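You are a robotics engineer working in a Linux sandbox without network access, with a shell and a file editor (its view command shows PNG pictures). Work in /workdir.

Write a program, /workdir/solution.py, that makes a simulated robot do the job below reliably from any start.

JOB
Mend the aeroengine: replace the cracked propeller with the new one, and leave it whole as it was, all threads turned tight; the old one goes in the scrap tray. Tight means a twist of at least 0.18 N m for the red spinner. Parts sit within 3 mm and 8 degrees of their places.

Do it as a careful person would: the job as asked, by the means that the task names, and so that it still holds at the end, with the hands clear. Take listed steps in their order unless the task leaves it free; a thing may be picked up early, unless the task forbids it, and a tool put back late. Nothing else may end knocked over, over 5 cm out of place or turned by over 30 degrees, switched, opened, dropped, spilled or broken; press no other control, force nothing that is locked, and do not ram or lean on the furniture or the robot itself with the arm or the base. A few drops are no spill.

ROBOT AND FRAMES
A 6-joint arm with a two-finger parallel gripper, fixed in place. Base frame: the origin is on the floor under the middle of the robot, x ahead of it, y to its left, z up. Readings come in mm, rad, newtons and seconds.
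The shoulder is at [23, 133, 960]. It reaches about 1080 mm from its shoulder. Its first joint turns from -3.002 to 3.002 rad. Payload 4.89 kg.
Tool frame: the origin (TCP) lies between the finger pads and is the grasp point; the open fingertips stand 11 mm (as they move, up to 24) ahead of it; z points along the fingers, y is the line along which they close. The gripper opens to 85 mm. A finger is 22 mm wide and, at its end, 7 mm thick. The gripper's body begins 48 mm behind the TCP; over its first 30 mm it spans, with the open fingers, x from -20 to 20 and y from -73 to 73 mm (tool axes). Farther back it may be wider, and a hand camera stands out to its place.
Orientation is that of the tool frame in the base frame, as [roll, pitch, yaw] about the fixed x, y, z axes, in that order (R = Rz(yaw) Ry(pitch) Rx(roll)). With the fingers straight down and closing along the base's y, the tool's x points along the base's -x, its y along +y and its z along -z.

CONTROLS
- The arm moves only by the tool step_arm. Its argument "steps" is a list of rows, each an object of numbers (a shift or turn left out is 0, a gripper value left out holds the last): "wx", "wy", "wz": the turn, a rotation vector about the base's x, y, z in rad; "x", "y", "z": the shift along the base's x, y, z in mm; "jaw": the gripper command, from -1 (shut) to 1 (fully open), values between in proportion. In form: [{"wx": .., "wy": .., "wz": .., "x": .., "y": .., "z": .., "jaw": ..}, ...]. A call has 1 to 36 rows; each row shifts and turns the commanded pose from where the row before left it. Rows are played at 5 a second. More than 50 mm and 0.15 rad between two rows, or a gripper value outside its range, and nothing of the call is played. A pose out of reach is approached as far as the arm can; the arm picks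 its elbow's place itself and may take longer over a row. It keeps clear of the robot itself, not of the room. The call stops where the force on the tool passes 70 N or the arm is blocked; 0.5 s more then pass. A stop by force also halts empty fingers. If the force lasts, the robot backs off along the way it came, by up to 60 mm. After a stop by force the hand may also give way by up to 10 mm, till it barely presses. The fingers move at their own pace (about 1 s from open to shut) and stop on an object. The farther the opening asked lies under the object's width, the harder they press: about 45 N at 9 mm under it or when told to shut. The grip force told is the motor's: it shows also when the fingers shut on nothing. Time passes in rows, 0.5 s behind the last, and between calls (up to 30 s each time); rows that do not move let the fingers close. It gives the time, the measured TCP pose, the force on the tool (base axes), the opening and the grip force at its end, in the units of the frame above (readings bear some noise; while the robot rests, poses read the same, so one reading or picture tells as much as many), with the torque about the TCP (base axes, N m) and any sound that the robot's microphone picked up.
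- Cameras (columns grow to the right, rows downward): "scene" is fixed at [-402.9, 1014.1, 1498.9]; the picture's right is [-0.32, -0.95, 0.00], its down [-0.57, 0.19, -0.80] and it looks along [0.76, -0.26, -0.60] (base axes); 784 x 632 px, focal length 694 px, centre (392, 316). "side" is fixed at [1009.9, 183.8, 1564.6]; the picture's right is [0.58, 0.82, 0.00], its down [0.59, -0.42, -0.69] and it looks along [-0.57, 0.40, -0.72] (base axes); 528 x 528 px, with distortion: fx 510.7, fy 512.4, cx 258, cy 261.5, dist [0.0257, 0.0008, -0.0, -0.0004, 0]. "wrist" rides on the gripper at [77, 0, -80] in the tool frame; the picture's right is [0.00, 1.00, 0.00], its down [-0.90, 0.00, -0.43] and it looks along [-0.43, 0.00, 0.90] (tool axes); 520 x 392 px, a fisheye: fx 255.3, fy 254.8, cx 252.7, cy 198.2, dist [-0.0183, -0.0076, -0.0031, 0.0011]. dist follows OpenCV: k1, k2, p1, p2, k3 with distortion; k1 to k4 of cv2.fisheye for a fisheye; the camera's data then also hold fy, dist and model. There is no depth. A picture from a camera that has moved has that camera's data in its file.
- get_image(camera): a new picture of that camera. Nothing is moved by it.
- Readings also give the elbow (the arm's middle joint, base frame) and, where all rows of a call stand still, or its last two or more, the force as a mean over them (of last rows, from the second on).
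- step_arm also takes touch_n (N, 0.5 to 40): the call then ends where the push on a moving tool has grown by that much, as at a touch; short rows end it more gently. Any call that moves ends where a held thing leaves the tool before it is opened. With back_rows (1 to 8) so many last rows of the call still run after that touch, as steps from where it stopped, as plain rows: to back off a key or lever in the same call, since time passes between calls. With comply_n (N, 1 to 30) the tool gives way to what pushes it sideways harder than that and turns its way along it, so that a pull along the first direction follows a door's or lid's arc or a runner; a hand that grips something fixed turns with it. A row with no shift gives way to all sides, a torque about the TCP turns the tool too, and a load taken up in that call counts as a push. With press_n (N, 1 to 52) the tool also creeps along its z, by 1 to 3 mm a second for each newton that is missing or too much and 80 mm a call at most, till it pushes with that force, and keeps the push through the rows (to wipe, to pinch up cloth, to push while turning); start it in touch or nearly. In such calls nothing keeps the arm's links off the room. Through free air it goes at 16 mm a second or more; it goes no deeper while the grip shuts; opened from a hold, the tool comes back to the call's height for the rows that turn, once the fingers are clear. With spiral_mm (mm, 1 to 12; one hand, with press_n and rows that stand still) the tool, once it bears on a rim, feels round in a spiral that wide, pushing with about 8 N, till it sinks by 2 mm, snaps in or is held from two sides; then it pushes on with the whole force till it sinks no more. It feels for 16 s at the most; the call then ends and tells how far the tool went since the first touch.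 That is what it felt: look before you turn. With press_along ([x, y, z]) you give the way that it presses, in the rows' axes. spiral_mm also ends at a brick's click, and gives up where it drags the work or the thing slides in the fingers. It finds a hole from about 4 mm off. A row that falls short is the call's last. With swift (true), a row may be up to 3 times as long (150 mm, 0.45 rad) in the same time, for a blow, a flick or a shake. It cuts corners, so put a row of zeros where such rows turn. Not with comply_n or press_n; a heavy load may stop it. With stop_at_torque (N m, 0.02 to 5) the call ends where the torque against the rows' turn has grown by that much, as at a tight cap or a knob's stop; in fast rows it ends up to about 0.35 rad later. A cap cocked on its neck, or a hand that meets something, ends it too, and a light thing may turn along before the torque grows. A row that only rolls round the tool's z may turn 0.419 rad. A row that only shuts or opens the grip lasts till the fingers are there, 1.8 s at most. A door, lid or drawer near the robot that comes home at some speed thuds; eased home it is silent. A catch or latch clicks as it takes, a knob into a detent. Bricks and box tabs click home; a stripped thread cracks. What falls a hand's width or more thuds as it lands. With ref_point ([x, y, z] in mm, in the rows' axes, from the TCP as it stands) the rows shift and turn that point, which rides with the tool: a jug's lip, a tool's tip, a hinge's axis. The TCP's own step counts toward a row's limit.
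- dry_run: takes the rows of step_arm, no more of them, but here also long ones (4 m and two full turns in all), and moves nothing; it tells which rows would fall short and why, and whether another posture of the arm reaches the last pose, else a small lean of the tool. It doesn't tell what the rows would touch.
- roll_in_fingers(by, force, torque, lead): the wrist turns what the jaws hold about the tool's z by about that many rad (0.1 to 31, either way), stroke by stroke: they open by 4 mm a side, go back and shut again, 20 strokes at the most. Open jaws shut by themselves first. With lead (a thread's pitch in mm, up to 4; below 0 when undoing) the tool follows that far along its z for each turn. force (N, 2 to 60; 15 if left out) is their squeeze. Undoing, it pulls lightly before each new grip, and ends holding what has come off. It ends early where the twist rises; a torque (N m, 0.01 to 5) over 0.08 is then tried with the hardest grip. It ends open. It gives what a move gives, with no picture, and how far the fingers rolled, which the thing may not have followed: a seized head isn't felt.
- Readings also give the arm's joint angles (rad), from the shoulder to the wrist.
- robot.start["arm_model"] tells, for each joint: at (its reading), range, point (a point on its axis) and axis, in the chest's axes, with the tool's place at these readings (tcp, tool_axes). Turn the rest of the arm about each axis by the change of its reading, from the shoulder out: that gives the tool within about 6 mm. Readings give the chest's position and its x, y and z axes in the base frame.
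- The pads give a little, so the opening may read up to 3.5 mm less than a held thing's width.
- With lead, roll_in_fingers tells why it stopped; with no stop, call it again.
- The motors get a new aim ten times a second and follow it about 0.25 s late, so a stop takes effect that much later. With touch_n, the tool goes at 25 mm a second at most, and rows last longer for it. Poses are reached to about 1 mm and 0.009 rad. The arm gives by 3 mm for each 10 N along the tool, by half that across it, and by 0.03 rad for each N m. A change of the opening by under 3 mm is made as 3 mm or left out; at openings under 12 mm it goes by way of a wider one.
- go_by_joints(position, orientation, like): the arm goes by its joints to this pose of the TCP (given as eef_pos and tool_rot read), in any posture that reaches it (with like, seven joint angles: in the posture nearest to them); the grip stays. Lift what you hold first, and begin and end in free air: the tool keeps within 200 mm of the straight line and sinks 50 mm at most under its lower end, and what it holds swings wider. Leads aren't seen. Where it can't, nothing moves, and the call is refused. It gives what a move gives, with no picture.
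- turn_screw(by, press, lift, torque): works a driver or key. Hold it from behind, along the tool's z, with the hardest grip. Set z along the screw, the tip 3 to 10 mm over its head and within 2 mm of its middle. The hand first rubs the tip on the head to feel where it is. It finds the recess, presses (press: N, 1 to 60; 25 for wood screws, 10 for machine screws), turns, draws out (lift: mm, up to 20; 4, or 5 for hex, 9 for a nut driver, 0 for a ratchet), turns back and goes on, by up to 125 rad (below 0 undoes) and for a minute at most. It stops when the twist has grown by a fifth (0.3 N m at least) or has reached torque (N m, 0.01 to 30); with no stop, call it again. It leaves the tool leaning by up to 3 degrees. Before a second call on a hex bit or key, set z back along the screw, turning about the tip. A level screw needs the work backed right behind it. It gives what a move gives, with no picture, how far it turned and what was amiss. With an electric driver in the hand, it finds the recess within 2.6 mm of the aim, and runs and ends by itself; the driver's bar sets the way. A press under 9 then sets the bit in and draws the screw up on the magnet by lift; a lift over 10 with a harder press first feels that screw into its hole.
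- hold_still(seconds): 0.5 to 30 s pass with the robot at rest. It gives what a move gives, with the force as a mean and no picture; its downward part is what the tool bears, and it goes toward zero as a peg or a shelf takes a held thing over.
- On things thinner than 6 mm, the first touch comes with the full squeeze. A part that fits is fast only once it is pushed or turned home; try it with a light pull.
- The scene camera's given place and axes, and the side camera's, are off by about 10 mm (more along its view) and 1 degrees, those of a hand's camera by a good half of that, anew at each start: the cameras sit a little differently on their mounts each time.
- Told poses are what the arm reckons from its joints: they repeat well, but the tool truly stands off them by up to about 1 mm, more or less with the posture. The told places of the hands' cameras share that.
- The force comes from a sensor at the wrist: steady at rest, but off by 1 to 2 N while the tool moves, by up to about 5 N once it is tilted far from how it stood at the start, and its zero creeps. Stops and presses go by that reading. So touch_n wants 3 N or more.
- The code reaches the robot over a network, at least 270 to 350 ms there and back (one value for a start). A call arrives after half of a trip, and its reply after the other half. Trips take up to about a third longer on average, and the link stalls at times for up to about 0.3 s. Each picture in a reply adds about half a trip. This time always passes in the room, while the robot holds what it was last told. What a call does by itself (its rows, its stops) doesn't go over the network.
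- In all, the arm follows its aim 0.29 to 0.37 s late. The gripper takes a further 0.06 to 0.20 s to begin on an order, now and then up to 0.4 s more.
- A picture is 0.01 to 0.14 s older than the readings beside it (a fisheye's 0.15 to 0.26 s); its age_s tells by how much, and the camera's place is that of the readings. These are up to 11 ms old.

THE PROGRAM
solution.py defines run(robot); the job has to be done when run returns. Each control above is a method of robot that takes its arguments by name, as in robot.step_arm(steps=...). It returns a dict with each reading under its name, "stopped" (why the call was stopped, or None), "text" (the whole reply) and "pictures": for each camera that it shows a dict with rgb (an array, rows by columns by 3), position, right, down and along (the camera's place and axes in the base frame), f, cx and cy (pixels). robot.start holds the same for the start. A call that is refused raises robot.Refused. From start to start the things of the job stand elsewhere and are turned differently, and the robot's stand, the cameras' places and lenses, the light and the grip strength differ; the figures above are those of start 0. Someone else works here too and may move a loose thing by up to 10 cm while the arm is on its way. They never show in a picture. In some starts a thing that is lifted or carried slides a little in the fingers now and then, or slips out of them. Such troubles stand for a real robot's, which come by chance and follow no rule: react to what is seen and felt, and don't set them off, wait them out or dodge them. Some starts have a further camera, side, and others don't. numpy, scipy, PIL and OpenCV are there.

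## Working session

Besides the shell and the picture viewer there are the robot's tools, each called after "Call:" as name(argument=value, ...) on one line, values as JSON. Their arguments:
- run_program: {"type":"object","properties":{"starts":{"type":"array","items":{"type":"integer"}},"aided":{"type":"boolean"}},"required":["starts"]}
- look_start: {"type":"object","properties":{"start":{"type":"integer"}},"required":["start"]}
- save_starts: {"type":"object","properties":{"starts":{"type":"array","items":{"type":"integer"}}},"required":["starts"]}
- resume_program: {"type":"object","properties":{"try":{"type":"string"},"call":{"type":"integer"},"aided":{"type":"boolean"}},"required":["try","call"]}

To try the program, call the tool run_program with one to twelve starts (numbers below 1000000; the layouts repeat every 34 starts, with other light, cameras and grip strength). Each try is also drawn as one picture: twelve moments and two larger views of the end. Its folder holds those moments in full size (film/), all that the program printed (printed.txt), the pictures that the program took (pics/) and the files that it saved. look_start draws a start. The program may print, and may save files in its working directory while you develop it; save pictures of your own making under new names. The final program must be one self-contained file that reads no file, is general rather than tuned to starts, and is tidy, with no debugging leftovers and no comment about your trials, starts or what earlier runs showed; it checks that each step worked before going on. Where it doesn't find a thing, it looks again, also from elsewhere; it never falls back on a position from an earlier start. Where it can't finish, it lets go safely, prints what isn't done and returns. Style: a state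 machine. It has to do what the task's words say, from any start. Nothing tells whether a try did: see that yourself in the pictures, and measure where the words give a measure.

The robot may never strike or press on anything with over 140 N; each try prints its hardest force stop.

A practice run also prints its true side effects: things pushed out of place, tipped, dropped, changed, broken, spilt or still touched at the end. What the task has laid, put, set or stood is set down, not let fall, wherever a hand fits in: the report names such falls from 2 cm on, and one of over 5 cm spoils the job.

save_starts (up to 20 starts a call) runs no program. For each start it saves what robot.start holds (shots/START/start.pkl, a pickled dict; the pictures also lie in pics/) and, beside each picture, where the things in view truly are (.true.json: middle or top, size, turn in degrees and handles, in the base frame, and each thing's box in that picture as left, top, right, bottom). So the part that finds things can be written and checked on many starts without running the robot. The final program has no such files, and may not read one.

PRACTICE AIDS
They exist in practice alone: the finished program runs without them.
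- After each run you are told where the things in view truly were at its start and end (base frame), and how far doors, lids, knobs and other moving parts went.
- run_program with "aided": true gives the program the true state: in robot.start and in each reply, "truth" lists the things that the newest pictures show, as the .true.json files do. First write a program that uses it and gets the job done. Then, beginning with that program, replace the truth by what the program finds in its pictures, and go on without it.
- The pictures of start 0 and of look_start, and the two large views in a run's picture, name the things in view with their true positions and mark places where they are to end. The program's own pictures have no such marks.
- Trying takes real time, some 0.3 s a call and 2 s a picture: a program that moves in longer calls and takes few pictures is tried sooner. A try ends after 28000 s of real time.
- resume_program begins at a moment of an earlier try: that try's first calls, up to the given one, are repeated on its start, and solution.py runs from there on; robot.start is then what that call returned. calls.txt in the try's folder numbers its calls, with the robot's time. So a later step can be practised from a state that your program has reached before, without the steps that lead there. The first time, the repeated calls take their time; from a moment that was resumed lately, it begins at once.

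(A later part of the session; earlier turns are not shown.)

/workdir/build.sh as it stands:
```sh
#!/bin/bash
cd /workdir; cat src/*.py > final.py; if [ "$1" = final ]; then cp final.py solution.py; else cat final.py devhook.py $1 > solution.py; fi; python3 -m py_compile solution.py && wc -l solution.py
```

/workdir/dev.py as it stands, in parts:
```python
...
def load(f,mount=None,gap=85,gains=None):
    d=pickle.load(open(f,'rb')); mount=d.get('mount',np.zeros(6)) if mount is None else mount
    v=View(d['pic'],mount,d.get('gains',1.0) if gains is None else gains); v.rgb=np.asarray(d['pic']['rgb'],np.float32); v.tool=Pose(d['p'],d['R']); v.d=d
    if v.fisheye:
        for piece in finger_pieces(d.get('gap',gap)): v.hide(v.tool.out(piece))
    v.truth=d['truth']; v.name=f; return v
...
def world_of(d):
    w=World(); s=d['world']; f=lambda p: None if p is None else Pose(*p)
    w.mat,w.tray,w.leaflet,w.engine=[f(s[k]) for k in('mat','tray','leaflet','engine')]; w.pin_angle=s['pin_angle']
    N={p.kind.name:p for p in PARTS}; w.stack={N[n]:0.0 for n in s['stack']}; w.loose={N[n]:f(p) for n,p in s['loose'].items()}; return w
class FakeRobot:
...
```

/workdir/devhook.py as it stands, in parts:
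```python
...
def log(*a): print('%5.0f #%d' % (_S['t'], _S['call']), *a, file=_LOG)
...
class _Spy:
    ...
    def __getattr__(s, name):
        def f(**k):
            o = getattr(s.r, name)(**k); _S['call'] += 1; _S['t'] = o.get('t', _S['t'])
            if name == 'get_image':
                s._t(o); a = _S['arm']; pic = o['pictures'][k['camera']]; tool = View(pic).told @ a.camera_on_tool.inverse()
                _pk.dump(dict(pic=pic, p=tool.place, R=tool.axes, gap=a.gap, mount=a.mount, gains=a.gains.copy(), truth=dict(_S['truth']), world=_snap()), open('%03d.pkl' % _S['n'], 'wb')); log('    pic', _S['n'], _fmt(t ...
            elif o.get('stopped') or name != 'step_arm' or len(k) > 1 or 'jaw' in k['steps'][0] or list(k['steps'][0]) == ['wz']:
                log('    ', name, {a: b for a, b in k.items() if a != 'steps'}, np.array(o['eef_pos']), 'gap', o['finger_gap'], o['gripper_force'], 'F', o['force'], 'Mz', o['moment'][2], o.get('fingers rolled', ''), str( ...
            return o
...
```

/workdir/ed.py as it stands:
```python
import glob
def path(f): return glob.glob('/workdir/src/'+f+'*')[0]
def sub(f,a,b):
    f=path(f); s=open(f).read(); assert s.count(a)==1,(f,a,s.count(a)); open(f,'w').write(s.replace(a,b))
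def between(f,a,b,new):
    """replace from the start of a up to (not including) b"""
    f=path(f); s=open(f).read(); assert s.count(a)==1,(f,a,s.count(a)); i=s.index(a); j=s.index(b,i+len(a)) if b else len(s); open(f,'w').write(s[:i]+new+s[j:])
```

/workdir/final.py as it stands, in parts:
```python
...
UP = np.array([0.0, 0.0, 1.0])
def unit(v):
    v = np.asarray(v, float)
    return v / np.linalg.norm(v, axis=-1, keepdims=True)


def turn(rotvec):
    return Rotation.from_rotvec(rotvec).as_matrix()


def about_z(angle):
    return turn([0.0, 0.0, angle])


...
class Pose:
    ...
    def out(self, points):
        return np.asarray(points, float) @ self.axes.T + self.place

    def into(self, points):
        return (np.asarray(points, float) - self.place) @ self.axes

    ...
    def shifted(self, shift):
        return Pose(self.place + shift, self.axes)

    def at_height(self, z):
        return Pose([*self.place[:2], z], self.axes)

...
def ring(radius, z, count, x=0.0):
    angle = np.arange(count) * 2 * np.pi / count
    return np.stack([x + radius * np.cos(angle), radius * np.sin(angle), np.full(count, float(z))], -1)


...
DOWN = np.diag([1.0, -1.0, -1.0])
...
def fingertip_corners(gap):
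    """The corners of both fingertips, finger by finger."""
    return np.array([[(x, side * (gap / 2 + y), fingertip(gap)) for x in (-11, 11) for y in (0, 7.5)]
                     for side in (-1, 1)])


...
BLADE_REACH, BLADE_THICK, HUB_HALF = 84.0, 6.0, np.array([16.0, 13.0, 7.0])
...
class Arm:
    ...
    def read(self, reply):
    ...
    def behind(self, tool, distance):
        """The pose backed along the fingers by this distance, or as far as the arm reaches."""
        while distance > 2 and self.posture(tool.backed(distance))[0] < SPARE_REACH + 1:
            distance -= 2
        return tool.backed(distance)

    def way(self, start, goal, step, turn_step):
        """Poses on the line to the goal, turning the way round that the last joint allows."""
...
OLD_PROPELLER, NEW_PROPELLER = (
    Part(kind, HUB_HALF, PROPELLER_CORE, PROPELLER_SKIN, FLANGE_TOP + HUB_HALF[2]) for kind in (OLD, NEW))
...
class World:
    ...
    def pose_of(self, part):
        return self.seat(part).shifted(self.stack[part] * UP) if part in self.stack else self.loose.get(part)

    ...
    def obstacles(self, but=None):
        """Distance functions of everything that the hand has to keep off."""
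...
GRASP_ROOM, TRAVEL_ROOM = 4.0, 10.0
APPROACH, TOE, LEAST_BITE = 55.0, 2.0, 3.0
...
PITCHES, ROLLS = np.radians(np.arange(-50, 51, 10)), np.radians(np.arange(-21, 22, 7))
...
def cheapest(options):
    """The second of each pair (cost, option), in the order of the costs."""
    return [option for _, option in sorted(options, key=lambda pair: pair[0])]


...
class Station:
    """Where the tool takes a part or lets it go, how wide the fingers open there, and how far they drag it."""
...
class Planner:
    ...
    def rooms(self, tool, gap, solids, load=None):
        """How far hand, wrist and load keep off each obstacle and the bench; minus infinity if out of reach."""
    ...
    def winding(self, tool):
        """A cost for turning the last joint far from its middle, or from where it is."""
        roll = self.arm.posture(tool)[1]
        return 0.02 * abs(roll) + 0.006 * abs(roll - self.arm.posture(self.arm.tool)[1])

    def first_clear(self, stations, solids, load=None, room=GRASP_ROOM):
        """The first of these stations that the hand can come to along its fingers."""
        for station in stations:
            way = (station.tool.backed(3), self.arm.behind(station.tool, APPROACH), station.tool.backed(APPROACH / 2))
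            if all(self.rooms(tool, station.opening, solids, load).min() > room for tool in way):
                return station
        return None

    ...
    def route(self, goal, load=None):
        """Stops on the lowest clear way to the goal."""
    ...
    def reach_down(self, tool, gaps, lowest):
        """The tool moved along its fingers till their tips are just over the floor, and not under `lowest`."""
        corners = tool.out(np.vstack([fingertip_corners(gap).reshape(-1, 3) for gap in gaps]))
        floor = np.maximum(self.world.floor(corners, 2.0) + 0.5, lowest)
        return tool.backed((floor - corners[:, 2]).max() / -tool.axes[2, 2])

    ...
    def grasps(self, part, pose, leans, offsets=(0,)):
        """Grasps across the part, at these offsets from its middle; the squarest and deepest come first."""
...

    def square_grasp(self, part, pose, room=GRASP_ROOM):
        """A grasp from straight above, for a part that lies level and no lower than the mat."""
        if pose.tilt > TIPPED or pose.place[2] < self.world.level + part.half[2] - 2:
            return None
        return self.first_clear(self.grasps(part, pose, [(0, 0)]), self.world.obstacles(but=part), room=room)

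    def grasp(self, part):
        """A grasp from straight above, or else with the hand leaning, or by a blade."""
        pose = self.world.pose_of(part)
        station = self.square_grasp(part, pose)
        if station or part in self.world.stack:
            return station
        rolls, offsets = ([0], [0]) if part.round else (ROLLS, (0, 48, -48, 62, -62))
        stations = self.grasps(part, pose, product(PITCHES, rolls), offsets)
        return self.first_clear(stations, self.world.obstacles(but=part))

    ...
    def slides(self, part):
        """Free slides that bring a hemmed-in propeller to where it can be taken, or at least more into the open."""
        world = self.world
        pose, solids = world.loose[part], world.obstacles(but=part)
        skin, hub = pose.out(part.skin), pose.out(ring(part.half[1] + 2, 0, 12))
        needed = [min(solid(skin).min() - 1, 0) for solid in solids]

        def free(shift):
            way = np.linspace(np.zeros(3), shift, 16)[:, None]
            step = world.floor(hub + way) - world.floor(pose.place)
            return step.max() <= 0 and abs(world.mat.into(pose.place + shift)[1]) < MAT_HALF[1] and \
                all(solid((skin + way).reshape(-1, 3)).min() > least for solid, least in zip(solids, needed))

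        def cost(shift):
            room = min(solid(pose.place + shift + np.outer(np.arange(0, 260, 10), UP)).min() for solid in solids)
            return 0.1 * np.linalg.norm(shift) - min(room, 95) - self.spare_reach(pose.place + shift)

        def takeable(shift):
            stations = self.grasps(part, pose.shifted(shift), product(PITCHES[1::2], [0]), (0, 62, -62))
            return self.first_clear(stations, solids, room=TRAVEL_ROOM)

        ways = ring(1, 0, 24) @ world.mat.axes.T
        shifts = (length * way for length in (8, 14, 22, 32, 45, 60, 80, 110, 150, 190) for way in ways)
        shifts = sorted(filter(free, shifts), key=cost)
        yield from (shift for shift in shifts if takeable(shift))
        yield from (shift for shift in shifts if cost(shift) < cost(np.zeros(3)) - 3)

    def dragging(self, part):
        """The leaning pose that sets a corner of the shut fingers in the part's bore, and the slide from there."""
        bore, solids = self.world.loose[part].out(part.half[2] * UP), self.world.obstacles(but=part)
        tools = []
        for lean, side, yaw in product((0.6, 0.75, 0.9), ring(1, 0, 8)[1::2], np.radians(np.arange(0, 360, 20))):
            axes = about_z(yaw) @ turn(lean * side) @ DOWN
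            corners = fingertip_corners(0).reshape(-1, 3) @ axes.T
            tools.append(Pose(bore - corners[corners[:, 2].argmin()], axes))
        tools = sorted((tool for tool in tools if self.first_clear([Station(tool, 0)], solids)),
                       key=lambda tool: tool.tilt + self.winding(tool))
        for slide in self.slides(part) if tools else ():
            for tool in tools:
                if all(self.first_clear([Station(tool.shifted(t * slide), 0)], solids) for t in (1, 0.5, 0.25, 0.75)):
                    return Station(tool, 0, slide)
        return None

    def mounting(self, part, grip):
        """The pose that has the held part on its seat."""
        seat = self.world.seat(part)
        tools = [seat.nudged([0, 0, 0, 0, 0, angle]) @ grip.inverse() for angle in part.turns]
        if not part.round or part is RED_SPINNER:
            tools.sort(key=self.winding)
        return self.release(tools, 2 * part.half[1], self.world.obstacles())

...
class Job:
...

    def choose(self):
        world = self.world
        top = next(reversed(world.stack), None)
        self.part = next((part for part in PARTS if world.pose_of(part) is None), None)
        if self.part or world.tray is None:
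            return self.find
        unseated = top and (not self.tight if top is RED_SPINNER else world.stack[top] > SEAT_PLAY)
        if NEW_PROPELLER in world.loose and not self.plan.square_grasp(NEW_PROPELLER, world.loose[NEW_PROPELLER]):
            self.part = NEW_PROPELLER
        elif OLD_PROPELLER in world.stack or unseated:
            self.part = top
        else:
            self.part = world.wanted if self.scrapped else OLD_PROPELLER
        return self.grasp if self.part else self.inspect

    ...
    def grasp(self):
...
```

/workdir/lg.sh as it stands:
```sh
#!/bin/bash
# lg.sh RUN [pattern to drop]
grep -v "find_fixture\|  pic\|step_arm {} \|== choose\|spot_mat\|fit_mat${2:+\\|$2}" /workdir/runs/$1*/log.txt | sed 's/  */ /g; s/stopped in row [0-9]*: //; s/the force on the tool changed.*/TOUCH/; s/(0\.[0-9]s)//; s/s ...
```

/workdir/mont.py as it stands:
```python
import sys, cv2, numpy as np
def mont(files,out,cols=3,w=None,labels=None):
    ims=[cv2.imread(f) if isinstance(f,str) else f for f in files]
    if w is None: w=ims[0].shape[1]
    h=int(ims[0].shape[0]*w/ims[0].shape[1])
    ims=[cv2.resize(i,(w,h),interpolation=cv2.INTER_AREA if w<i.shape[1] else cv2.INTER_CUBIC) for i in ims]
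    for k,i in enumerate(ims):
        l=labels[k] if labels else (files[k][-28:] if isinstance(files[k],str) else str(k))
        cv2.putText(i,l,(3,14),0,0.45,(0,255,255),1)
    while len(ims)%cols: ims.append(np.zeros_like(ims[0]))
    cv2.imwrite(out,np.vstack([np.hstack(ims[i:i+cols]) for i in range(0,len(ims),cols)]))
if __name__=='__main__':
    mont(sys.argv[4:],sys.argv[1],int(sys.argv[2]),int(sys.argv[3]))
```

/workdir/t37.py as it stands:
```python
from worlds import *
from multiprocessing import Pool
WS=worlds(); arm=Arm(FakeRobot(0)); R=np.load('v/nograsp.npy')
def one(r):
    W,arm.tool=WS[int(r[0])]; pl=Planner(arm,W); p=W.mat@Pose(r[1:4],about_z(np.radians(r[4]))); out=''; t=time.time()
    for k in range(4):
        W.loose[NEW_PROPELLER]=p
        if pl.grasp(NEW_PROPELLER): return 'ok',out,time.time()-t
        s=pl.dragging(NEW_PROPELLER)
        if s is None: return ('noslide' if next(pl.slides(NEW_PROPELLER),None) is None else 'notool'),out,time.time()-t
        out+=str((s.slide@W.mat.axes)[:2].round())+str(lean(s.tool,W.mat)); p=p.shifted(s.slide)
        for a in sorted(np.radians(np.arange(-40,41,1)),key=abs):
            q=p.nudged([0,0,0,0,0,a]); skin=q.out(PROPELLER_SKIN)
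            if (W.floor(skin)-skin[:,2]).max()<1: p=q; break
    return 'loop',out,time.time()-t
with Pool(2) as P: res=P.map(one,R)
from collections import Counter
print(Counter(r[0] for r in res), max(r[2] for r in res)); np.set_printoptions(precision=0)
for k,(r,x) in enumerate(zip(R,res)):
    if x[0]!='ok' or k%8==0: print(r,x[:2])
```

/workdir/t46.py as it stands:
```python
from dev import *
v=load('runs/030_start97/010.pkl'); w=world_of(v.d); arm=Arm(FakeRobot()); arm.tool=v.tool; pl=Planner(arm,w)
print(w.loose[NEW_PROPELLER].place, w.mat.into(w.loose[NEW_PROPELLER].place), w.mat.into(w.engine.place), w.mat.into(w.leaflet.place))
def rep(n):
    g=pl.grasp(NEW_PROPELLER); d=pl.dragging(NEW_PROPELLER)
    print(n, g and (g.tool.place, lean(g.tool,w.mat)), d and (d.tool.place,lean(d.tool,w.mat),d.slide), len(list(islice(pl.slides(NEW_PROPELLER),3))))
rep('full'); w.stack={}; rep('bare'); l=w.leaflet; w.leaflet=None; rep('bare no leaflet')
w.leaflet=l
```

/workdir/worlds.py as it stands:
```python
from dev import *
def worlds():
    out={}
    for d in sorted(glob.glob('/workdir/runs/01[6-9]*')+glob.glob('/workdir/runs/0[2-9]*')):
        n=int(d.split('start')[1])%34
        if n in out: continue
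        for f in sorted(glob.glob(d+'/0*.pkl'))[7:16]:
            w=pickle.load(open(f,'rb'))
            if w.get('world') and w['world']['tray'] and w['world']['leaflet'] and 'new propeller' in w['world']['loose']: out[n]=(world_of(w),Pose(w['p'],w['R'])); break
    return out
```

Call:
resume_program(try="030_start97", call=40, aided=true)

```text
start 97: the program ran to its end; ended at 124 s after 25 calls; force stops 0; side effects: none; picture: runs/031_start97/film.png
truly, at the start (base frame, mm): model aeroengine middle [571.0, 701.0, 850.0], turned -53.0 degrees; new propeller middle [452.0, 801.0, 796.0], turned 43.0 degrees; hub plate middle [570.0, 700.0, 895.0], turned -53.0 degrees; red spinner middle [570.0, 700.0, 918.0], turned -53.0 degrees; cracked propeller middle [570.0, 700.0, 884.0], turned -53.0 degrees; scrap tray top [754.0, 474.0, 793.0], turned -47.0 degrees
truly, at the end (base frame, mm): model aeroengine middle [571.0, 701.0, 850.0], turned -53.0 degrees; new propeller middle [519.0, 772.0, 796.0], turned 58.0 degrees; hub plate middle [570.0, 700.0, 895.0], turned -53.0 degrees; red spinner middle [570.0, 700.0, 918.0], turned -53.0 degrees; cracked propeller middle [570.0, 700.0, 884.0], turned -53.0 degrees; scrap tray top [754.0, 474.0, 793.0], turned -47.0 degrees; teal project board middle [605.0, 636.0, 784.0], turned -47.0 degrees; timer dial middle [643.0, 877.0, 828.0], turned to 0.0 degrees (shut 0.0, open 355.0); kitchen timer middle [643.0, 877.0, 797.0], turned -45.0 degrees; steel parts dish middle [742.0, 806.0, 801.0], turned -45.0 degrees; black computer mouse middle [600.0, 998.0, 801.0], turned -42.0 degrees; right mouse button middle [630.0, 1005.0, 810.0], turned to -0.0 degrees (shut 0.0, open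 2.0); aeroengine leaflet middle [243.0, 1007.0, 913.0], turned -41.0 degrees; left mouse button middle [603.0, 1027.0, 810.0], turned to -0.0 degrees (shut 0.0, open 2.0); scroll wheel middle [621.0, 1022.0, 802.0], turned to 0.0 degrees (shut 0.0, open 360.0); pencil middle [831.0, 725.0, 784.0], turned 43.0 degrees
truly, parts that move: timer dial turns from 0 (shut) to 355 (open) degrees: 0 at the start, 0 to 0 on the way, 0 at the end; right mouse button turns from 0 (shut) to 2 (open) degrees: -0 at the start, -0 to -0 on the way, -0 at the end; nipper handle turns from 0 (shut) to 18 (open) degrees: -0 at the start, -0 to -0 on the way, -0 at the end; left mouse button turns from 0 (shut) to 2 (open) degrees: -0 at the start, -0 to -0 on the way, -0 at the end; tweezer leg turns from 0 (shut) to 6 (open) degrees: -0 at the start, -0 to -0 on the way, -0 at the end; scroll wheel turns from 0 (shut) to 360 (open) degrees: 0 at the start, 0 to 0 on the way, 0 at the end
[518.0, 773.0, 796.0] 59.0 0 E [571.0, 701.0, 850.0]
station S(P[481.4 725.1 825.6][-180.    17.2  165. ] o0)
True [488.7 723.5 795.5]
[518.0, 772.0, 798.0] 59.0 6 E [571.0, 701.0, 850.0]

[519.0, 772.0, 796.0] 58.0 0 E [571.0, 701.0, 850.0]
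wanted [497.6 795.  796. ]
[519.0, 772.0, 796.0] 58.0 0 E [571.0, 701.0, 850.0]
station S(P[481.5 724.6 825.6][-180.    17.2  165. ] o0)
True [488.7 723.4 795.7]
[519.0, 772.0, 798.0] 58.0 6 E [571.0, 701.0, 850.0]

[519.0, 772.0, 797.0] 58.0 3 E [571.0, 701.0, 850.0]
wanted [500.7 755.  796. ]
[519.0, 772.0, 796.0] 58.0 0 E [571.0, 701.0, 850.0]
station None
[519.0, 772.0, 796.0] 58.0 0 E [571.0, 701.0, 850.0]
```

```bash
cd /workdir && cat t36.py; python3 - <<'E'
from ed import *
sub('70',"ways = ring(1, 0, 24) @ world.mat.axes.T","ways = ring(1, 0, 24) @ about_z(pose.yaw).T")
between('70','    def dragging','    def mounting','''    def hooks(self, pose):
        """Leaning poses that set a corner of the shut fingers in a propeller's bore."""
        for lean, side, yaw in product((0.6, 0.75, 0.9), ring(1, 0, 8)[1::2], np.radians(np.arange(0, 360, 20))):
            axes = about_z(yaw) @ turn(lean * side) @ DOWN
            corners = fingertip_corners(0).reshape(-1, 3) @ axes.T
            yield Pose(pose.out(HUB_HALF[2] * UP) - corners[corners[:, 2].argmin()], axes)

    def prods(self, pose, end):
        """Poses that set the shut fingers squarely behind a blade's tip."""
        for pitch, roll, quarter in product(PITCHES[1:-1], ROLLS[::2], range(4)):
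            axes = about_z(pose.yaw) @ turn([0, pitch, 0]) @ turn([roll, 0, 0]) @ about_z(quarter * np.pi / 2) @ DOWN
            yield self.reach_down(Pose(pose.out([end * (BLADE_REACH + 18), 0, 0]), axes), (0,), -np.inf)

    def dragging(self, part):
        """The pose from which the shut fingers drag the part by its bore or push it lengthwise, and the slide."""
        pose, solids = self.world.loose[part], self.world.obstacles(but=part)

        def clear(tool):
            return self.first_clear([Station(tool, 0)], solids)

        hooks, backward, forward = (cheapest((tool.tilt + self.winding(tool), tool) for tool in tools if clear(tool))
                                    for tools in (self.hooks(pose), self.prods(pose, 1), self.prods(pose, -1)))
        for slide in self.slides(part) if hooks or backward or forward else ():
            lengthwise = unit(slide) @ about_z(pose.yaw)[:, 0]
            for tool in hooks + (forward if lengthwise > 0.99 else backward if lengthwise < -0.99 else []):
                if all(clear(tool.shifted(t * slide)) for t in (1, 0.5, 0.25, 0.75)):
                    return Station(tool, 0, slide)
        return None

''')
E
python3 t46.py; time python3 t37.py
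```

```text
from worlds import *
from multiprocessing import Pool
WS=worlds(); print(len(WS), sorted(set(range(34))-set(WS)))
arm=Arm(FakeRobot(0))
def one(n):
    W,arm.tool=WS[n]; pl=Planner(arm,W); p0=W.loose[NEW_PROPELLER]; rng=np.random.default_rng(n); R=[]; N=0
    solids=W.obstacles(but=NEW_PROPELLER)
    for k in range(40):
        a=rng.uniform(0,6.283); p=W.resting(NEW_PROPELLER,p0.levelled().nudged([*(rng.uniform(30,100)*np.array([np.cos(a),np.sin(a)])),0,0,0,rng.uniform(-.35,.35)]))
        skin=p.out(PROPELLER_SKIN)
        if min(s(skin).min() for s in solids)<-1 or (W.floor(skin)-skin[:,2]).max()>1: continue
        N+=1
        if pl.grasp(NEW_PROPELLER,p) is None: R.append((n,*W.mat.into(p.place),np.degrees(wrap(p.yaw-W.mat.yaw,np.pi)),*W.leaflet.into(p.place)[:2],p.apart(W.engine),np.hypot(*(p.place-arm.shoulder)[:2])))
    return N,R
with Pool(2) as P: res=P.map(one,sorted(WS))
R=np.array([r for _,x in res for r in x]); print(sum(n for n,_ in res),len(R)); np.set_printoptions(precision=0); np.save('v/nograsp.npy',R)
[518.82 772.86 796.74] [-159.84   29.23    7.  ] [-71.36  18.33   0.  ] [-297.44  -85.44   -6.  ]
full None None 3
bare None (array([563.26, 857.83, 807.53]), array([-14., -34.]), array([-30.42, -51.72,   0.  ])) 3
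bare no leaflet None (array([513.93, 777.88, 829.97]), array([-41., -19.]), array([-106.02,   29.34,    0.  ])) 3
Still running in the background as job /tmp/bash_jobs.1000/ee1603ed90a9 (pid 8443).
```

```bash
cd /workdir && ./lg.sh 030_start91 | grep -A22 "== mount" | head -40 | cut -c1-170; echo; ./lg.sh 030_start92 | grep -B4 -A3 '!!' | cut -c1-170; echo; grep "TRUTH\|find_fixture engine\|twist \|== " runs/030_start96/log.txt | sed 's/  */ /g' | grep "engine\|==" | grep -v choose | cut -c1-20,60-130 | awk '{print}' | head -50
```

```text
 369 #132 == mount
 369 #132 mounting new propeller P[0.2 -0.2 17.7][179.9 0.6 -179.9] -> S(P[613.9 576.3 901.3][179.9 -0.6 126.7] o44) 
 376 #136 TRUTH new propeller [614. 576. 931.] -53.0 1
 376 #136 find_in_hand P[614.2 576.4 949.3][179.9 -0.6 126.5] new propeller P[0.2 -0.2 17.7][179.9 0.6 -179.9] -> P[0.2 -0.4 17.8][180. 0.5 -179.8] q0.88 
 376 #136 find_loose spinner -> P[750.3 530.6 802.9][179. 81.8 -49.8] q0.60 q0.33 q0.38 q0.62 q0.36 q0.35 q0.42 q0.26 
 376 #136 find_loose hub plate -> None q0.46 q0.44 q0.49 q0.41 
 376 #136 mounting new propeller P[0.2 -0.4 17.8][180. 0.5 -179.8] -> S(P[613.7 577.4 901.4][180. -0.5 126.8] o44) 
 385 #140 {'touch_n': 4.0} [613.2 578. 925.3] gap 26.0 38.3  TOUCH
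 404 #141 {'press_n': 8, 'spiral_mm': 4} [612.4 577.7 905.3] gap 26.0 37.9  
 409 #142 {'press_n': 8, 'spiral_mm': 4} [612.1 576.4 905.3] gap 26.0 38.0  it sank and bears again, or is held from two sides; 
 426 #143 {'press_n': 8, 'spiral_mm': 4} [612.2 577.3 904.9] gap 26.0 37.1  
 433 #144 {'press_n': 8, 'spiral_mm': 4} [612.9 578.1 905.4] gap 26.0 37.7  it sank and bears again, or is held from two sides; 
 433 #144 !! mount the new propeller does not go down the shaft
 433 #144 == recover
 439 #146 {'touch_n': 7} [612.9 578.3 960.3] gap 26.0 38.0  
 442 #148 TRUTH new propeller [631. 590. 973.] 37.0 1
 442 #148 find_loose spinner -> P[754.2 527. 806.3][0. 0. 131.3] q1.00 
 442 #148 find_loose hub plate -> P[706.7 460.9 793.1][0. 0. -89.3] q1.00 
 442 #148 find_loose cracked propeller -> P[815.7 413. 799.6][0. 0. 46.1] q0.90 
 442 #148 == mount
 442 #148 mounting new propeller P[0.2 -0.4 17.8][180. 0.5 -179.8] -> S(P[612.1 577.4 901.4][180. -0.5 -53.7] o44) 
 446 #150 TRUTH new propeller [612. 578. 928.] 126.0 1
 446 #150 find_in_hand P[612.3 576.9 949.2][-179.9 -0.2 -53.9] new propeller P[0.2 -0.4 17.8][180. 0.5 -179.8] -> P[0. -0.3 20. ][-180. 1.1 -179.7] q0.88 
 446 #150 find_loose spinner -> P[753.6 527.6 806.3][0. 0. 131.3] q1.00 
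 446 #150 find_loose hub plate -> P[706.4 461.3 793.1][0. 0. -89.3] q0.96 
 446 #150 mounting new propeller P[0. -0.3 20. ][-180. 1.1 -179.7] -> S(P[612.4 577.9 903.6][-180. -1.1 -53.6] o44) 
 455 #154 {'touch_n': 4.0} [613.1 577.1 928.1] gap 26.0 37.6  TOUCH
 460 #155 {'press_n': 8, 'spiral_mm': 4} [613.3 577.5 905.1] gap 26.0 38.3  it sank and bears again, or is held from two sides; 
 466 #158 {'touch_n': 7} [613.4 577.1 959.4] gap 44.5 0.1  
 466 #158 == grasp
 466 #158 grasp hub plate -> S(P[706.4 461.3 813.6][-180. 0. -179.3] o52) 
 477 #164 TRUTH new propeller [614. 578. 884.] 126.0 0
 477 #164 find_loose spinner -> P[748.8 526.7 802.6][-142.9 85. 50.6] q0.67 q0.29 q0.54 q0.62 q0.46 q0.33 q0.21 q0.67 
 477 #164 find_loose hub plate -> P[706.9 461.9 793.1][0. 0. -89.3] q1.00 
 477 #164 find_loose cracked propeller -> P[816.5 413.5 799.6][0. 0. 46.] q0.88 
 477 #164 grasp hub plate -> S(P[706.9 461.9 813.6][-180. 0. -179.3] o52) 
 485 #168 {'touch_n': 6} [706.7 462.6 813.6] gap 52.4 0.1  
 491 #171 {'touch_n': 7} [706.3 462.5 869.1] gap 33.2 38.2  
 491 #172 TRUTH hub plate [706. 463. 849.] -78.0 0
 491 #172 find_in_hand P[706.1 462.4 869.1][179.8 -0.1 -179.3] hub plate P[-0.2 -0. 20.5][-180. 0.2 -90. ] -> P[-0.1 -0.2 19.8][-179.4 0. -90. ] q1.00 

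 263 #70 find_loose spinner -> P[427.5 680.5 806.7][-0. 0. 97.6] q1.00 
 263 #70 find_loose hub plate -> P[474.5 746.5 793.5][-0. 0. -62.5] q1.00 
 263 #70 == grasp
 263 #70 grasp cracked propeller -> S(P[631.2 549.2 902.6][180. 0. -62.6] o44) 
 266 #72 !! grasp there is no clear way
 266 #72 == recover
 275 #76 {'touch_n': 7} [474. 746.6 924.2] gap 44.3 0.1  
 278 #78 find_loose new propeller -> P[528.2 689.1 796. ][0. 0. 69.2] q0.91 
--
 356 #118 {'touch_n': 4.0} [631.1 548.8 902.5] gap 26.0 35.7  TOUCH
 363 #121 {'touch_n': 7} [630.7 549.1 957.7] gap 44.3 0.0  
 363 #121 == grasp
 363 #121 grasp hub plate -> S(P[472.7 747.8 814. ][-180. 0. -134.5] o52) 
 365 #123 !! grasp there is no clear way
 365 #123 == recover
 373 #127 {'touch_n': 7} [630.7 548.7 1013. ] gap 52.5 0.1  
 377 #129 TRUTH new propeller [632. 549. 884.] -63.0 0
--
 393 #138 TRUTH hub plate [475. 745. 849.] -63.0 0
 393 #138 find_in_hand P[474.7 745.3 868.9][-179.8 0.2 -134.8] hub plate P[0.1 0. 20.2][-179.9 0.1 -72.2] -> P[-0.1 -0.3 19.6][-179.7 -0.2 -72.2] q1.00 
 393 #138 == mount
 393 #138 mounting hub plate P[-0.1 -0.3 19.6][-179.7 -0.2 -72.2] -> S(P[631. 549.3 915.1][-180. -0.4 -135. ] o52) 
 393 #138 !! mount there is no clear way
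 393 #138 == recover
 400 #140 {'touch_n': 7} [474.9 745.5 924.2] gap 32.3 36.0  
 403 #142 TRUTH hub plate [648. 560. 974.] -74.0 0

 0 #0 == survey
 12 #6 find_fixture [ 0. 0. -46.3] q0.84 (0.1s)
 12 #6 == measure
 26 #12 find_fixture3] 0.40 -> P[432.3 704.1 781.4][ 0. 0. -46.5] q0.73 (0.0s)
 40 #20 == find
 45 #24 find_fixture.8] 0.45 -> P[433.2 695.4 789.3][ 0. 0. -45.8] q0.62 q0.62 q0.21 q0.15 
 50 #26 find_fixture.8] 0.45 -> P[433.4 695.6 789.3][ 0. 0. -45.9] q0.81 (0.0s)
 50 #26 == grasp
 72 #38 == set_down
 110 #52 == grasp
 124 #58 find_fixtur5.9] 0.45 -> P[432.9 695.7 789.3][ 0. 0. -45.8] q0.77 (0.0s)
 269 #68 == set_down
 273 #70 find_fixtur5.8] 0.45 -> P[431.4 695.2 789.3][ 0. 0. -46.3] q0.70 (0.0s)
 290 #79 find_fixtur6.3] 0.45 -> P[431.7 695. 789.3][ 0. 0. -46.2] q0.66 q0.10 q0.20 q0.06 
 290 #79 == grasp
 298 #83 find_fixtur.2] 0.45 -> P[432.6 695.7 789.3][ 0. 0. -45.8] q0.78 (0.0s)
 313 #91 == set_down
 316 #93 find_fixtur5.8] 0.45 -> P[433.8 695.9 789.3][ 0. 0. -45.8] q0.80 (0.0s)
 334 #102 find_fixtu45.8] 0.45 -> P[433.9 696. 789.3][ 0. 0. -45.8] q0.80 (0.0s)
 334 #102 == grasp
 342 #108 find_fixtu5.8] 0.45 -> P[432.8 695.8 789.3][ 0. 0. -45.9] q0.69 q0.69 q0.26 q0.18
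 356 #116 == set_dow
 377 #127 == grasp
 395 #137 == mount
 402 #141 find_fixtu45.9] 0.45 -> P[432.7 695.7 789.3][ 0. 0. -45.8] q0.55 q0.57 q0.25 q0.1
 425 #149 == grasp
 433 #155 find_fixtu45.8] 0.45 -> P[433.9 695.8 789.3][ 0. 0. -46.] q0.82 (0.0s)
 448 #163 == mount
 454 #167 find_fixtu46.] 0.45 -> P[432.9 695.5 789.3][ 0. 0. -45.8] q0.68 q0.67 q0.19 q0.17
 470 #174 == grasp
 478 #180 find_fixtu45.8] 0.45 -> P[432.4 695.5 789.3][ 0. 0. -45.6] q0.59 q0.16 q0.08 q0.1
 492 #188 == mount
 499 #192 find_fixtu45.6] 0.45 -> P[433.1 695.6 789.3][ 0. 0. -45.8] q0.66 q0.67 q0.22 q0.1
 507 #196 == tighten
 635 #209 == inspect
 636 #211 find_fixtu45.8] 0.45 -> P[432.5 694.9 789.3][ 0. 0. -38.7] q0.46 q0.75 q0.19 q0.1
```

```bash
cd /workdir && tail -n +21 /tmp/bash_jobs.1000/ee1603ed90a9/stdout | cut -c1-200; cat /tmp/bash_jobs.1000/ee1603ed90a9/stderr; sed -n '/== tighten/,/== choose/p' runs/030_start96/log.txt | sed 's/  */ /g' | cut -c1-200; for d in runs/030_*; do echo -n "${d#runs/} "; sed -n '/== tighten/,/== choose/p' $d/log.txt | grep "step_arm {}" | sed 's/.*gap \([0-9.]*\) \([0-9.]*\).*Mz \([-0-9.]*\).*/\3/' | tr '\n' ' '; grep -h " twist " $d/log.txt | grep -v roll_in | sed 's/.*->//' | tr '\n' ' '; echo; done
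```

```text
Counter({'ok': 66, 'notool': 7, 'noslide': 5}) 79.53813099861145
[   2. -318.  -33.   -2.   85.   26.   59.  356.  870.] ('ok', '[ 26. -18.][ 30. -20.]')
[   6. -252.   41.    7.   88.   58.  127.  214.  950.] ('ok', '[ 41. -44.][ 24. -27.]')
[   6. -318.   30.   -2.   86.   -8.  122.  277.  967.] ('noslide', '[ 27. -18.][34.  1.]')
[   8. -320.  -31.   -2.   72.   -1.   99.  298.  889.] ('ok', '[28. 15.][31. 19.][ -5. -80.][ 31. -19.]')
[   8. -295.   36.   -2.   87.   24.  166.  270.  935.] ('noslide', '[ -2. -45.][34. -7.][7. 4.][34. -7.]')
[  12. -187.   52.    7.   88.  139.  119.  106.  842.] ('ok', '[ -32. -105.][-23. -28.]')
[  12. -316.   33.   -2.   76.    9.  122.  226.  882.] ('noslide', '[22. 23.][34.  8.][3. 7.][32. 15.]')
[  19. -311.   52.   -2.   73.   21.  151.  262.  931.] ('ok', '[ 21. -40.][ 31. -18.][ -4. -80.][ 24. -27.]')
[ 22. -92.  65.   7.  77. 206. 154.  97. 933.] ('notool', '')
[ 22. -95.  18.   7. -73. 203. 107.  83. 887.] ('notool', '[-2.  8.][ -1. -21.]')
[  22. -109.   42.    7.  -68.  189.  131.  102.  913.] ('ok', '[-88. -66.][-31. -19.]')
[  25. -297.   14.   -2.   83.   47.  153.  242.  893.] ('ok', '[ -13. -109.][ 31. -17.]')
[  26. -220.   78.    7.   40.  127.  177.  218. 1003.] ('ok', '[ -13. -149.][ 30. -19.]')
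[  28. -327.  151.   -2.   89.   55.  244.  295. 1043.] ('notool', '')
[  28. -367.   92.   -2.  -72.   10.  189.  301. 1011.] ('notool', '')
[  28. -301.  151.   -2.  -89.   81.  243.  275. 1032.] ('notool', '')
[  28. -341.  142.   -2.  -84.   40.  237.  301. 1042.] ('notool', '')
[  29. -308.   34.   -2.   87.    5.  120.  237.  956.] ('noslide', '[ 15. -16.][34.  2.]')
[  29. -321.    8.   -2.  -75.  -12.   96.  250.  938.] ('noslide', '[22.  0.][ 50. -21.][  8. -31.][34.  2.]')
[  29. -265.   11.    7.   71.   45.   92.  193.  917.] ('ok', '[ 52. -60.][ 25. -27.]')
[  29. -156.   43.    7.  -88.  157.  109.   88.  910.] ('notool', '[  1. -14.][-25. -41.]')

real	9m39.665s
user	13m47.568s
sys	0m1.155s
 507 #196 == tighten
 507 #196 grasp spinner -> S(P[433.1 695.6 926.7][-180. 0. -138.3] o48) (0.0s)
 573 #197 roll_in_fingers {'by': 31, 'force': 10, 'torque': 0.06, 'lead': 1.25} [432.5 695.1 929.5] gap 44.1 0.1 F [0.3, -0.3, -0.2] Mz -0.01 18.151 
 618 #198 roll_in_fingers {'by': 31, 'force': 10, 'torque': 0.06, 'lead': 1.25} [432.9 694.9 928.7] gap 44.1 0.0 F [0.4, -0.5, -0.5] Mz -0.01 6.685 the twist at the wrist rose to the torque asked for
 619 #199 step_arm {'touch_n': 6} [432.8 696. 926.9] gap 44.1 0.0 F [-0.2, -0.5, 0.0] Mz -0.01 
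 623 #201 step_arm {} [433.2 695.6 927.1] gap 29.7 27.0 F [0.2, -1.5, 0.3] Mz 0.0 
 625 #203 step_arm {} [433.2 695.7 927.1] gap 29.7 26.5 F [1.4, -0.7, 0.0] Mz 0.16 
 626 #204 step_arm {} [433.3 695.6 927.1] gap 29.1 27.0 F [1.0, -1.5, 0.3] Mz 0.27 
 627 #205 step_arm {} [433.5 695.6 927.4] gap 29.1 26.9 F [0.4, -0.5, 0.1] Mz 0.41 
 628 #206 step_arm {} [433.5 695.6 927.4] gap 29.1 26.5 F [0.7, -0.4, -0.4] Mz 0.39 
 628 #206 twist 30.00 0.30 -> 0.39 (0.0s)
 630 #207 step_arm {} [433.5 695.6 927.5] gap 48.9 0.1 F [0.4, -0.7, -0.3] Mz -0.01 
 635 #209 step_arm {'touch_n': 7} [433.2 695.5 982. ] gap 48.9 0.1 F [0.4, -0.2, -0.4] Mz -0.03 
 635 #209 == choose
030_start100 -0.01 0.01 0.02 0.01 0.01 0.01 0.01 0.01 0.03 0.02 -0.01 0.0 0.02 0.03 0.02 0.02 0.01 0.02 0.02 0.01 0.01 0.0 0.02 0.03 0.02 0.01 0.02 0.01 0.02 0.03 0.01 0.01 0.01 0.01 0.01 0.02 0.01 -0.01 -0.02 0.06 0.08 0.11 0.13 0.13 0.22 0.26 0.33 0.32 -0.02  0.05  (0.1s)  0.35  (0.0s) 
030_start101 -0.04 0.36 0.35 0.01  0.35  (0.0s) 
030_start90 0.02 0.18 0.18 0.25 0.25 0.27 0.3 0.29 0.31 0.38 0.36 0.02  0.35  (0.0s) 
030_start91 0.03 0.11 0.15 0.18 0.21 0.21 0.28 0.28 0.32 0.39 0.02  0.31  (0.0s) 
030_start92 -0.04 0.34 0.35 0.0  0.35  (0.0s) 
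030_start93 0.02 0.29 0.27 0.39 0.48 0.0  0.40  (0.0s) 
030_start94 0.01 0.12 0.14 0.18 0.23 0.28 0.41 0.4 0.0  0.41  (0.0s) 
030_start95 0.0 0.4 0.4 0.0  0.43  (0.0s) 
030_start96 0.0 0.16 0.27 0.41 0.39 -0.01  0.39  (0.0s) 
030_start97 
030_start98 0.01 0.11 0.12 0.18 0.19 0.23 0.3 0.35 0.3 0.38 -0.03  0.33  (0.0s) 
030_start99 0.01 0.22 0.27 0.34 0.32 0.4 0.01  0.31  (0.0s) 
```

```bash
cd /workdir && python3 - <<'E'
from ed import *
sub('80','''        if NEW_PROPELLER in world.loose and not self.plan.square_grasp(NEW_PROPELLER, world.loose[NEW_PROPELLER]):
            self.part = NEW_PROPELLER
''','''        awkward = NEW_PROPELLER in world.loose and not plan.square_grasp(NEW_PROPELLER)
        if awkward and (not world.stack or plan.grasp(NEW_PROPELLER) or plan.dragging(NEW_PROPELLER)):
            self.part = NEW_PROPELLER  # it is laid out handily first, if need be once the engine is bare
''')
sub('80','''    def choose(self):
        world = self.world
''','''    def choose(self):
        world, plan = self.world, self.plan
''')
sub('70','''    def square_grasp(self, part, pose, room=GRASP_ROOM):
        """A grasp from straight above, for a part that lies level and no lower than the mat."""
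''','''    def square_grasp(self, part, pose=None, room=GRASP_ROOM):
        """A grasp from straight above, for a part that lies level and no lower than the mat."""
        pose = pose or self.world.pose_of(part)
''')
sub('70','''        pose = self.world.pose_of(part)
        station = self.square_grasp(part, pose)
''','''        station = self.square_grasp(part)
''')
sub('70','stations = self.grasps(part, pose, product(PITCHES, rolls), offsets)','stations = self.grasps(part, self.world.loose[part], product(PITCHES, rolls), offsets)')
s=open('devhook.py').read()
s=s.replace("            if name == 'get_image':","            if any(w in o['text'] for w in ('thud', 'crack', 'click', 'sound')): log('      SOUND', [l for l in o['text'].splitlines() if any(w in l for w in ('thud', 'crack', 'click', 'sound'))])\n            if name == 'get_image':")
open('devhook.py','w').write(s)
E
grep -n "pic" runs/030_start92/log.txt | sed -n '14,24p' | sed 's/  */ /g'
cat > t47.py <<'E'
from dev import *
v=load('runs/030_start92/015.pkl'); w=world_of(v.d); arm=Arm(FakeRobot()); arm.tool=v.tool; arm.gap=44.3; pl=Planner(arm,w)
print(v.tool.place, w.mat.into(v.tool.place), w.leaflet.into(v.tool.place), w.mat.into(w.engine.place))
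goal=arm.behind(pl.grasp(OLD_PROPELLER).tool,APPROACH); S=w.obstacles(); np.set_printoptions(precision=0)
print(pl.rooms(v.tool,44.3,S)); print(pl.rooms(goal,44.3,S))
for z in (120,150,170,190,220,260):
    a,b=v.tool.at_height(w.level+z),goal.at_height(max(goal.place[2],w.level+z))
    print(z,np.min([pl.rooms(p,44.3,S) for p in arm.way(v.tool,a,12,.12)],0),np.min([pl.rooms(p,44.3,S) for p in arm.way(a,b,12,.12)],0))
try: print(pl.route(goal))
except Trouble as t: print(t)
E
python3 t47.py
```

```text
77: 242 #59 pic 13 P[631. 548.4 970.9][ 179.9 0.2 -134.4]
82: 247 #61 pic 14 P[473.6 746.7 869.1][ 179.7 -0.2 -134.4]
92: 263 #70 pic 15 P[473.9 746.4 868.8][-179.6 -0.3 -134.4]
104: 278 #78 pic 16 P[647.8 560.1 993.8][-180. -0.1 -146.2]
111: 282 #80 pic 17 P[631.4 548.5 958.3][179.9 0. -62.7]
120: 296 #88 pic 18 P[631.5 548.3 957.6][-179.7 -0.2 -63.2]
125: 300 #90 pic 19 P[747.5 403.5 872.2][ 179.7 -0.2 -135.1]
134: 316 #99 pic 20 P[747.3 402.3 874.5][-179.6 -0.3 -135.1]
141: 326 #103 pic 21 P[528.4 688.7 869.7][-180. -0.2 -110.6]
150: 341 #111 pic 22 P[528.3 687.6 869.1][-180. -0.1 -111.1]
155: 347 #115 pic 23 P[632.2 547.8 949.2][-180. -0.4 -62.4]
[473.93 746.43 868.81] [-212.8    49.29   79.78] [ 69.48 137.63  85.78] [37.84 20.93  0.  ]
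[161. 165. 178. 183. 221. 196. 148. 126. 153. 196. 221. 400. 347. 339. 342.  16.  71.  52.  49.  59. 110. 140.]
[131.  71.  59.  31.  78.  78.  78.  79.  78.  78.  79. 241. 178. 171. 203. 270. 360. 171. 260. 233.  46. 229.]
120 [164. 168. 181. 185. 224. 199. 151. 129. 156. 199. 224. 407. 350. 347. 349.  -0.  72.  61.  59.  63. 113. 150.] [111.  59.  52.  25.  77.  71.  64.  56.  69.  75.  79. 241. 178. 171. 203.   8.  87.  88.  91.  83.  23. 182.]
150 [164. 169. 181. 185. 225. 200. 152. 130. 156. 200. 225. 408. 350. 348. 350.  -4.  72.  62.  61.  64. 114. 151.] [124.  67.  57.  27.  78.  76.  73.  70.  75.  77.  79. 241. 178. 171. 203.   7.  96. 116. 120. 105.  37. 211.]
170 [164. 169. 181. 185. 225. 200. 152. 130. 156. 200. 225. 408. 350. 347. 350.  -4.  72.  62.  60.  64. 114. 151.] [132.  72.  60.  30.  79.  79.  79.  79.  79.  79.  81. 242. 179. 172. 204.   6. 103. 134. 139. 120.  46. 230.]
190 [164. 169. 181. 185. 225. 199. 152. 130. 156. 200. 225. 407. 350. 347. 350.  -4.  72.  62.  60.  64. 114. 151.] [152.  92.  80.  48.  99.  99.  99.  99.  99.  99. 100. 253. 194. 187. 217.   6. 111. 154. 159. 139.  66. 250.]
220 [164. 169. 181. 185. 225. 200. 152. 130. 156. 200. 225. 408. 350. 348. 350.  -4.  72.  62.  61.  64. 114. 151.] [182. 122. 110.  78. 129. 129. 129. 129. 129. 129. 130. 271. 217. 211. 238.  15. 126. 184. 189. 168.  96. 280.]
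260 [-inf -inf -inf -inf -inf -inf -inf -inf -inf -inf -inf -inf -inf -inf -inf -inf -inf -inf -inf -inf -inf -inf] [222. 162. 150. 117. 169. 169. 169. 169. 169. 169. 170. 298. 250. 245. 268.  32. 142. 224. 229. 207. 136. 320.]
there is no clear way
```

```bash
cd /workdir && ls && wc -l src/*.py && cat build.sh
```

```text
__pycache__
build.sh
chk.py
crop.py
dev.py
devhook.py
e1.py
e10.py
e11.py
e2.py
e3.py
e4.py
e5.py
e6.py
e7.py
e8.py
e9.py
ed.py
exp.py
final.py
lay.py
lg.sh
lib0.py
mont.py
mounts.pkl
pics
runs
shots
shots.py
showlog.py
solution.py
src
start0
summ.py
t1.py
t10.py
t11.py
t12.py
t13.py
t14.py
t15.py
t16.py
t17.py
t18.py
t19.py
t2.py
t20.py
t21.py
t22.py
t23.py
t24.py
t25.py
t26.py
t27.py
t28.py
t29.py
t3.py
t30.py
t31.py
t32.py
t33.py
t34.py
t35.py
t36.py
t37.py
t38.py
t39.py
t4.py
t40.py
t41.py
t42.py
t43.py
t44.py
t45.py
t46.py
t47.py
t5.py
t6.py
t7.py
t8.py
t9.py
v
worlds.py
x1.py
x_a.py
x_reach.py
x_resume.py
  118 src/00_head.py
   40 src/05_hand.py
   68 src/10_view.py
   95 src/20_fit.py
  112 src/30_models.py
  102 src/40_find.py
  157 src/50_arm.py
  121 src/60_world.py
  166 src/65_sight.py
  258 src/70_plan.py
  359 src/80_job.py
 1596 total
#!/bin/bash
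cd /workdir; cat src/*.py > final.py; if [ "$1" = final ]; then cp final.py solution.py; else cat final.py devhook.py $1 > solution.py; fi; python3 -m py_compile solution.py && wc -l solution.py
```

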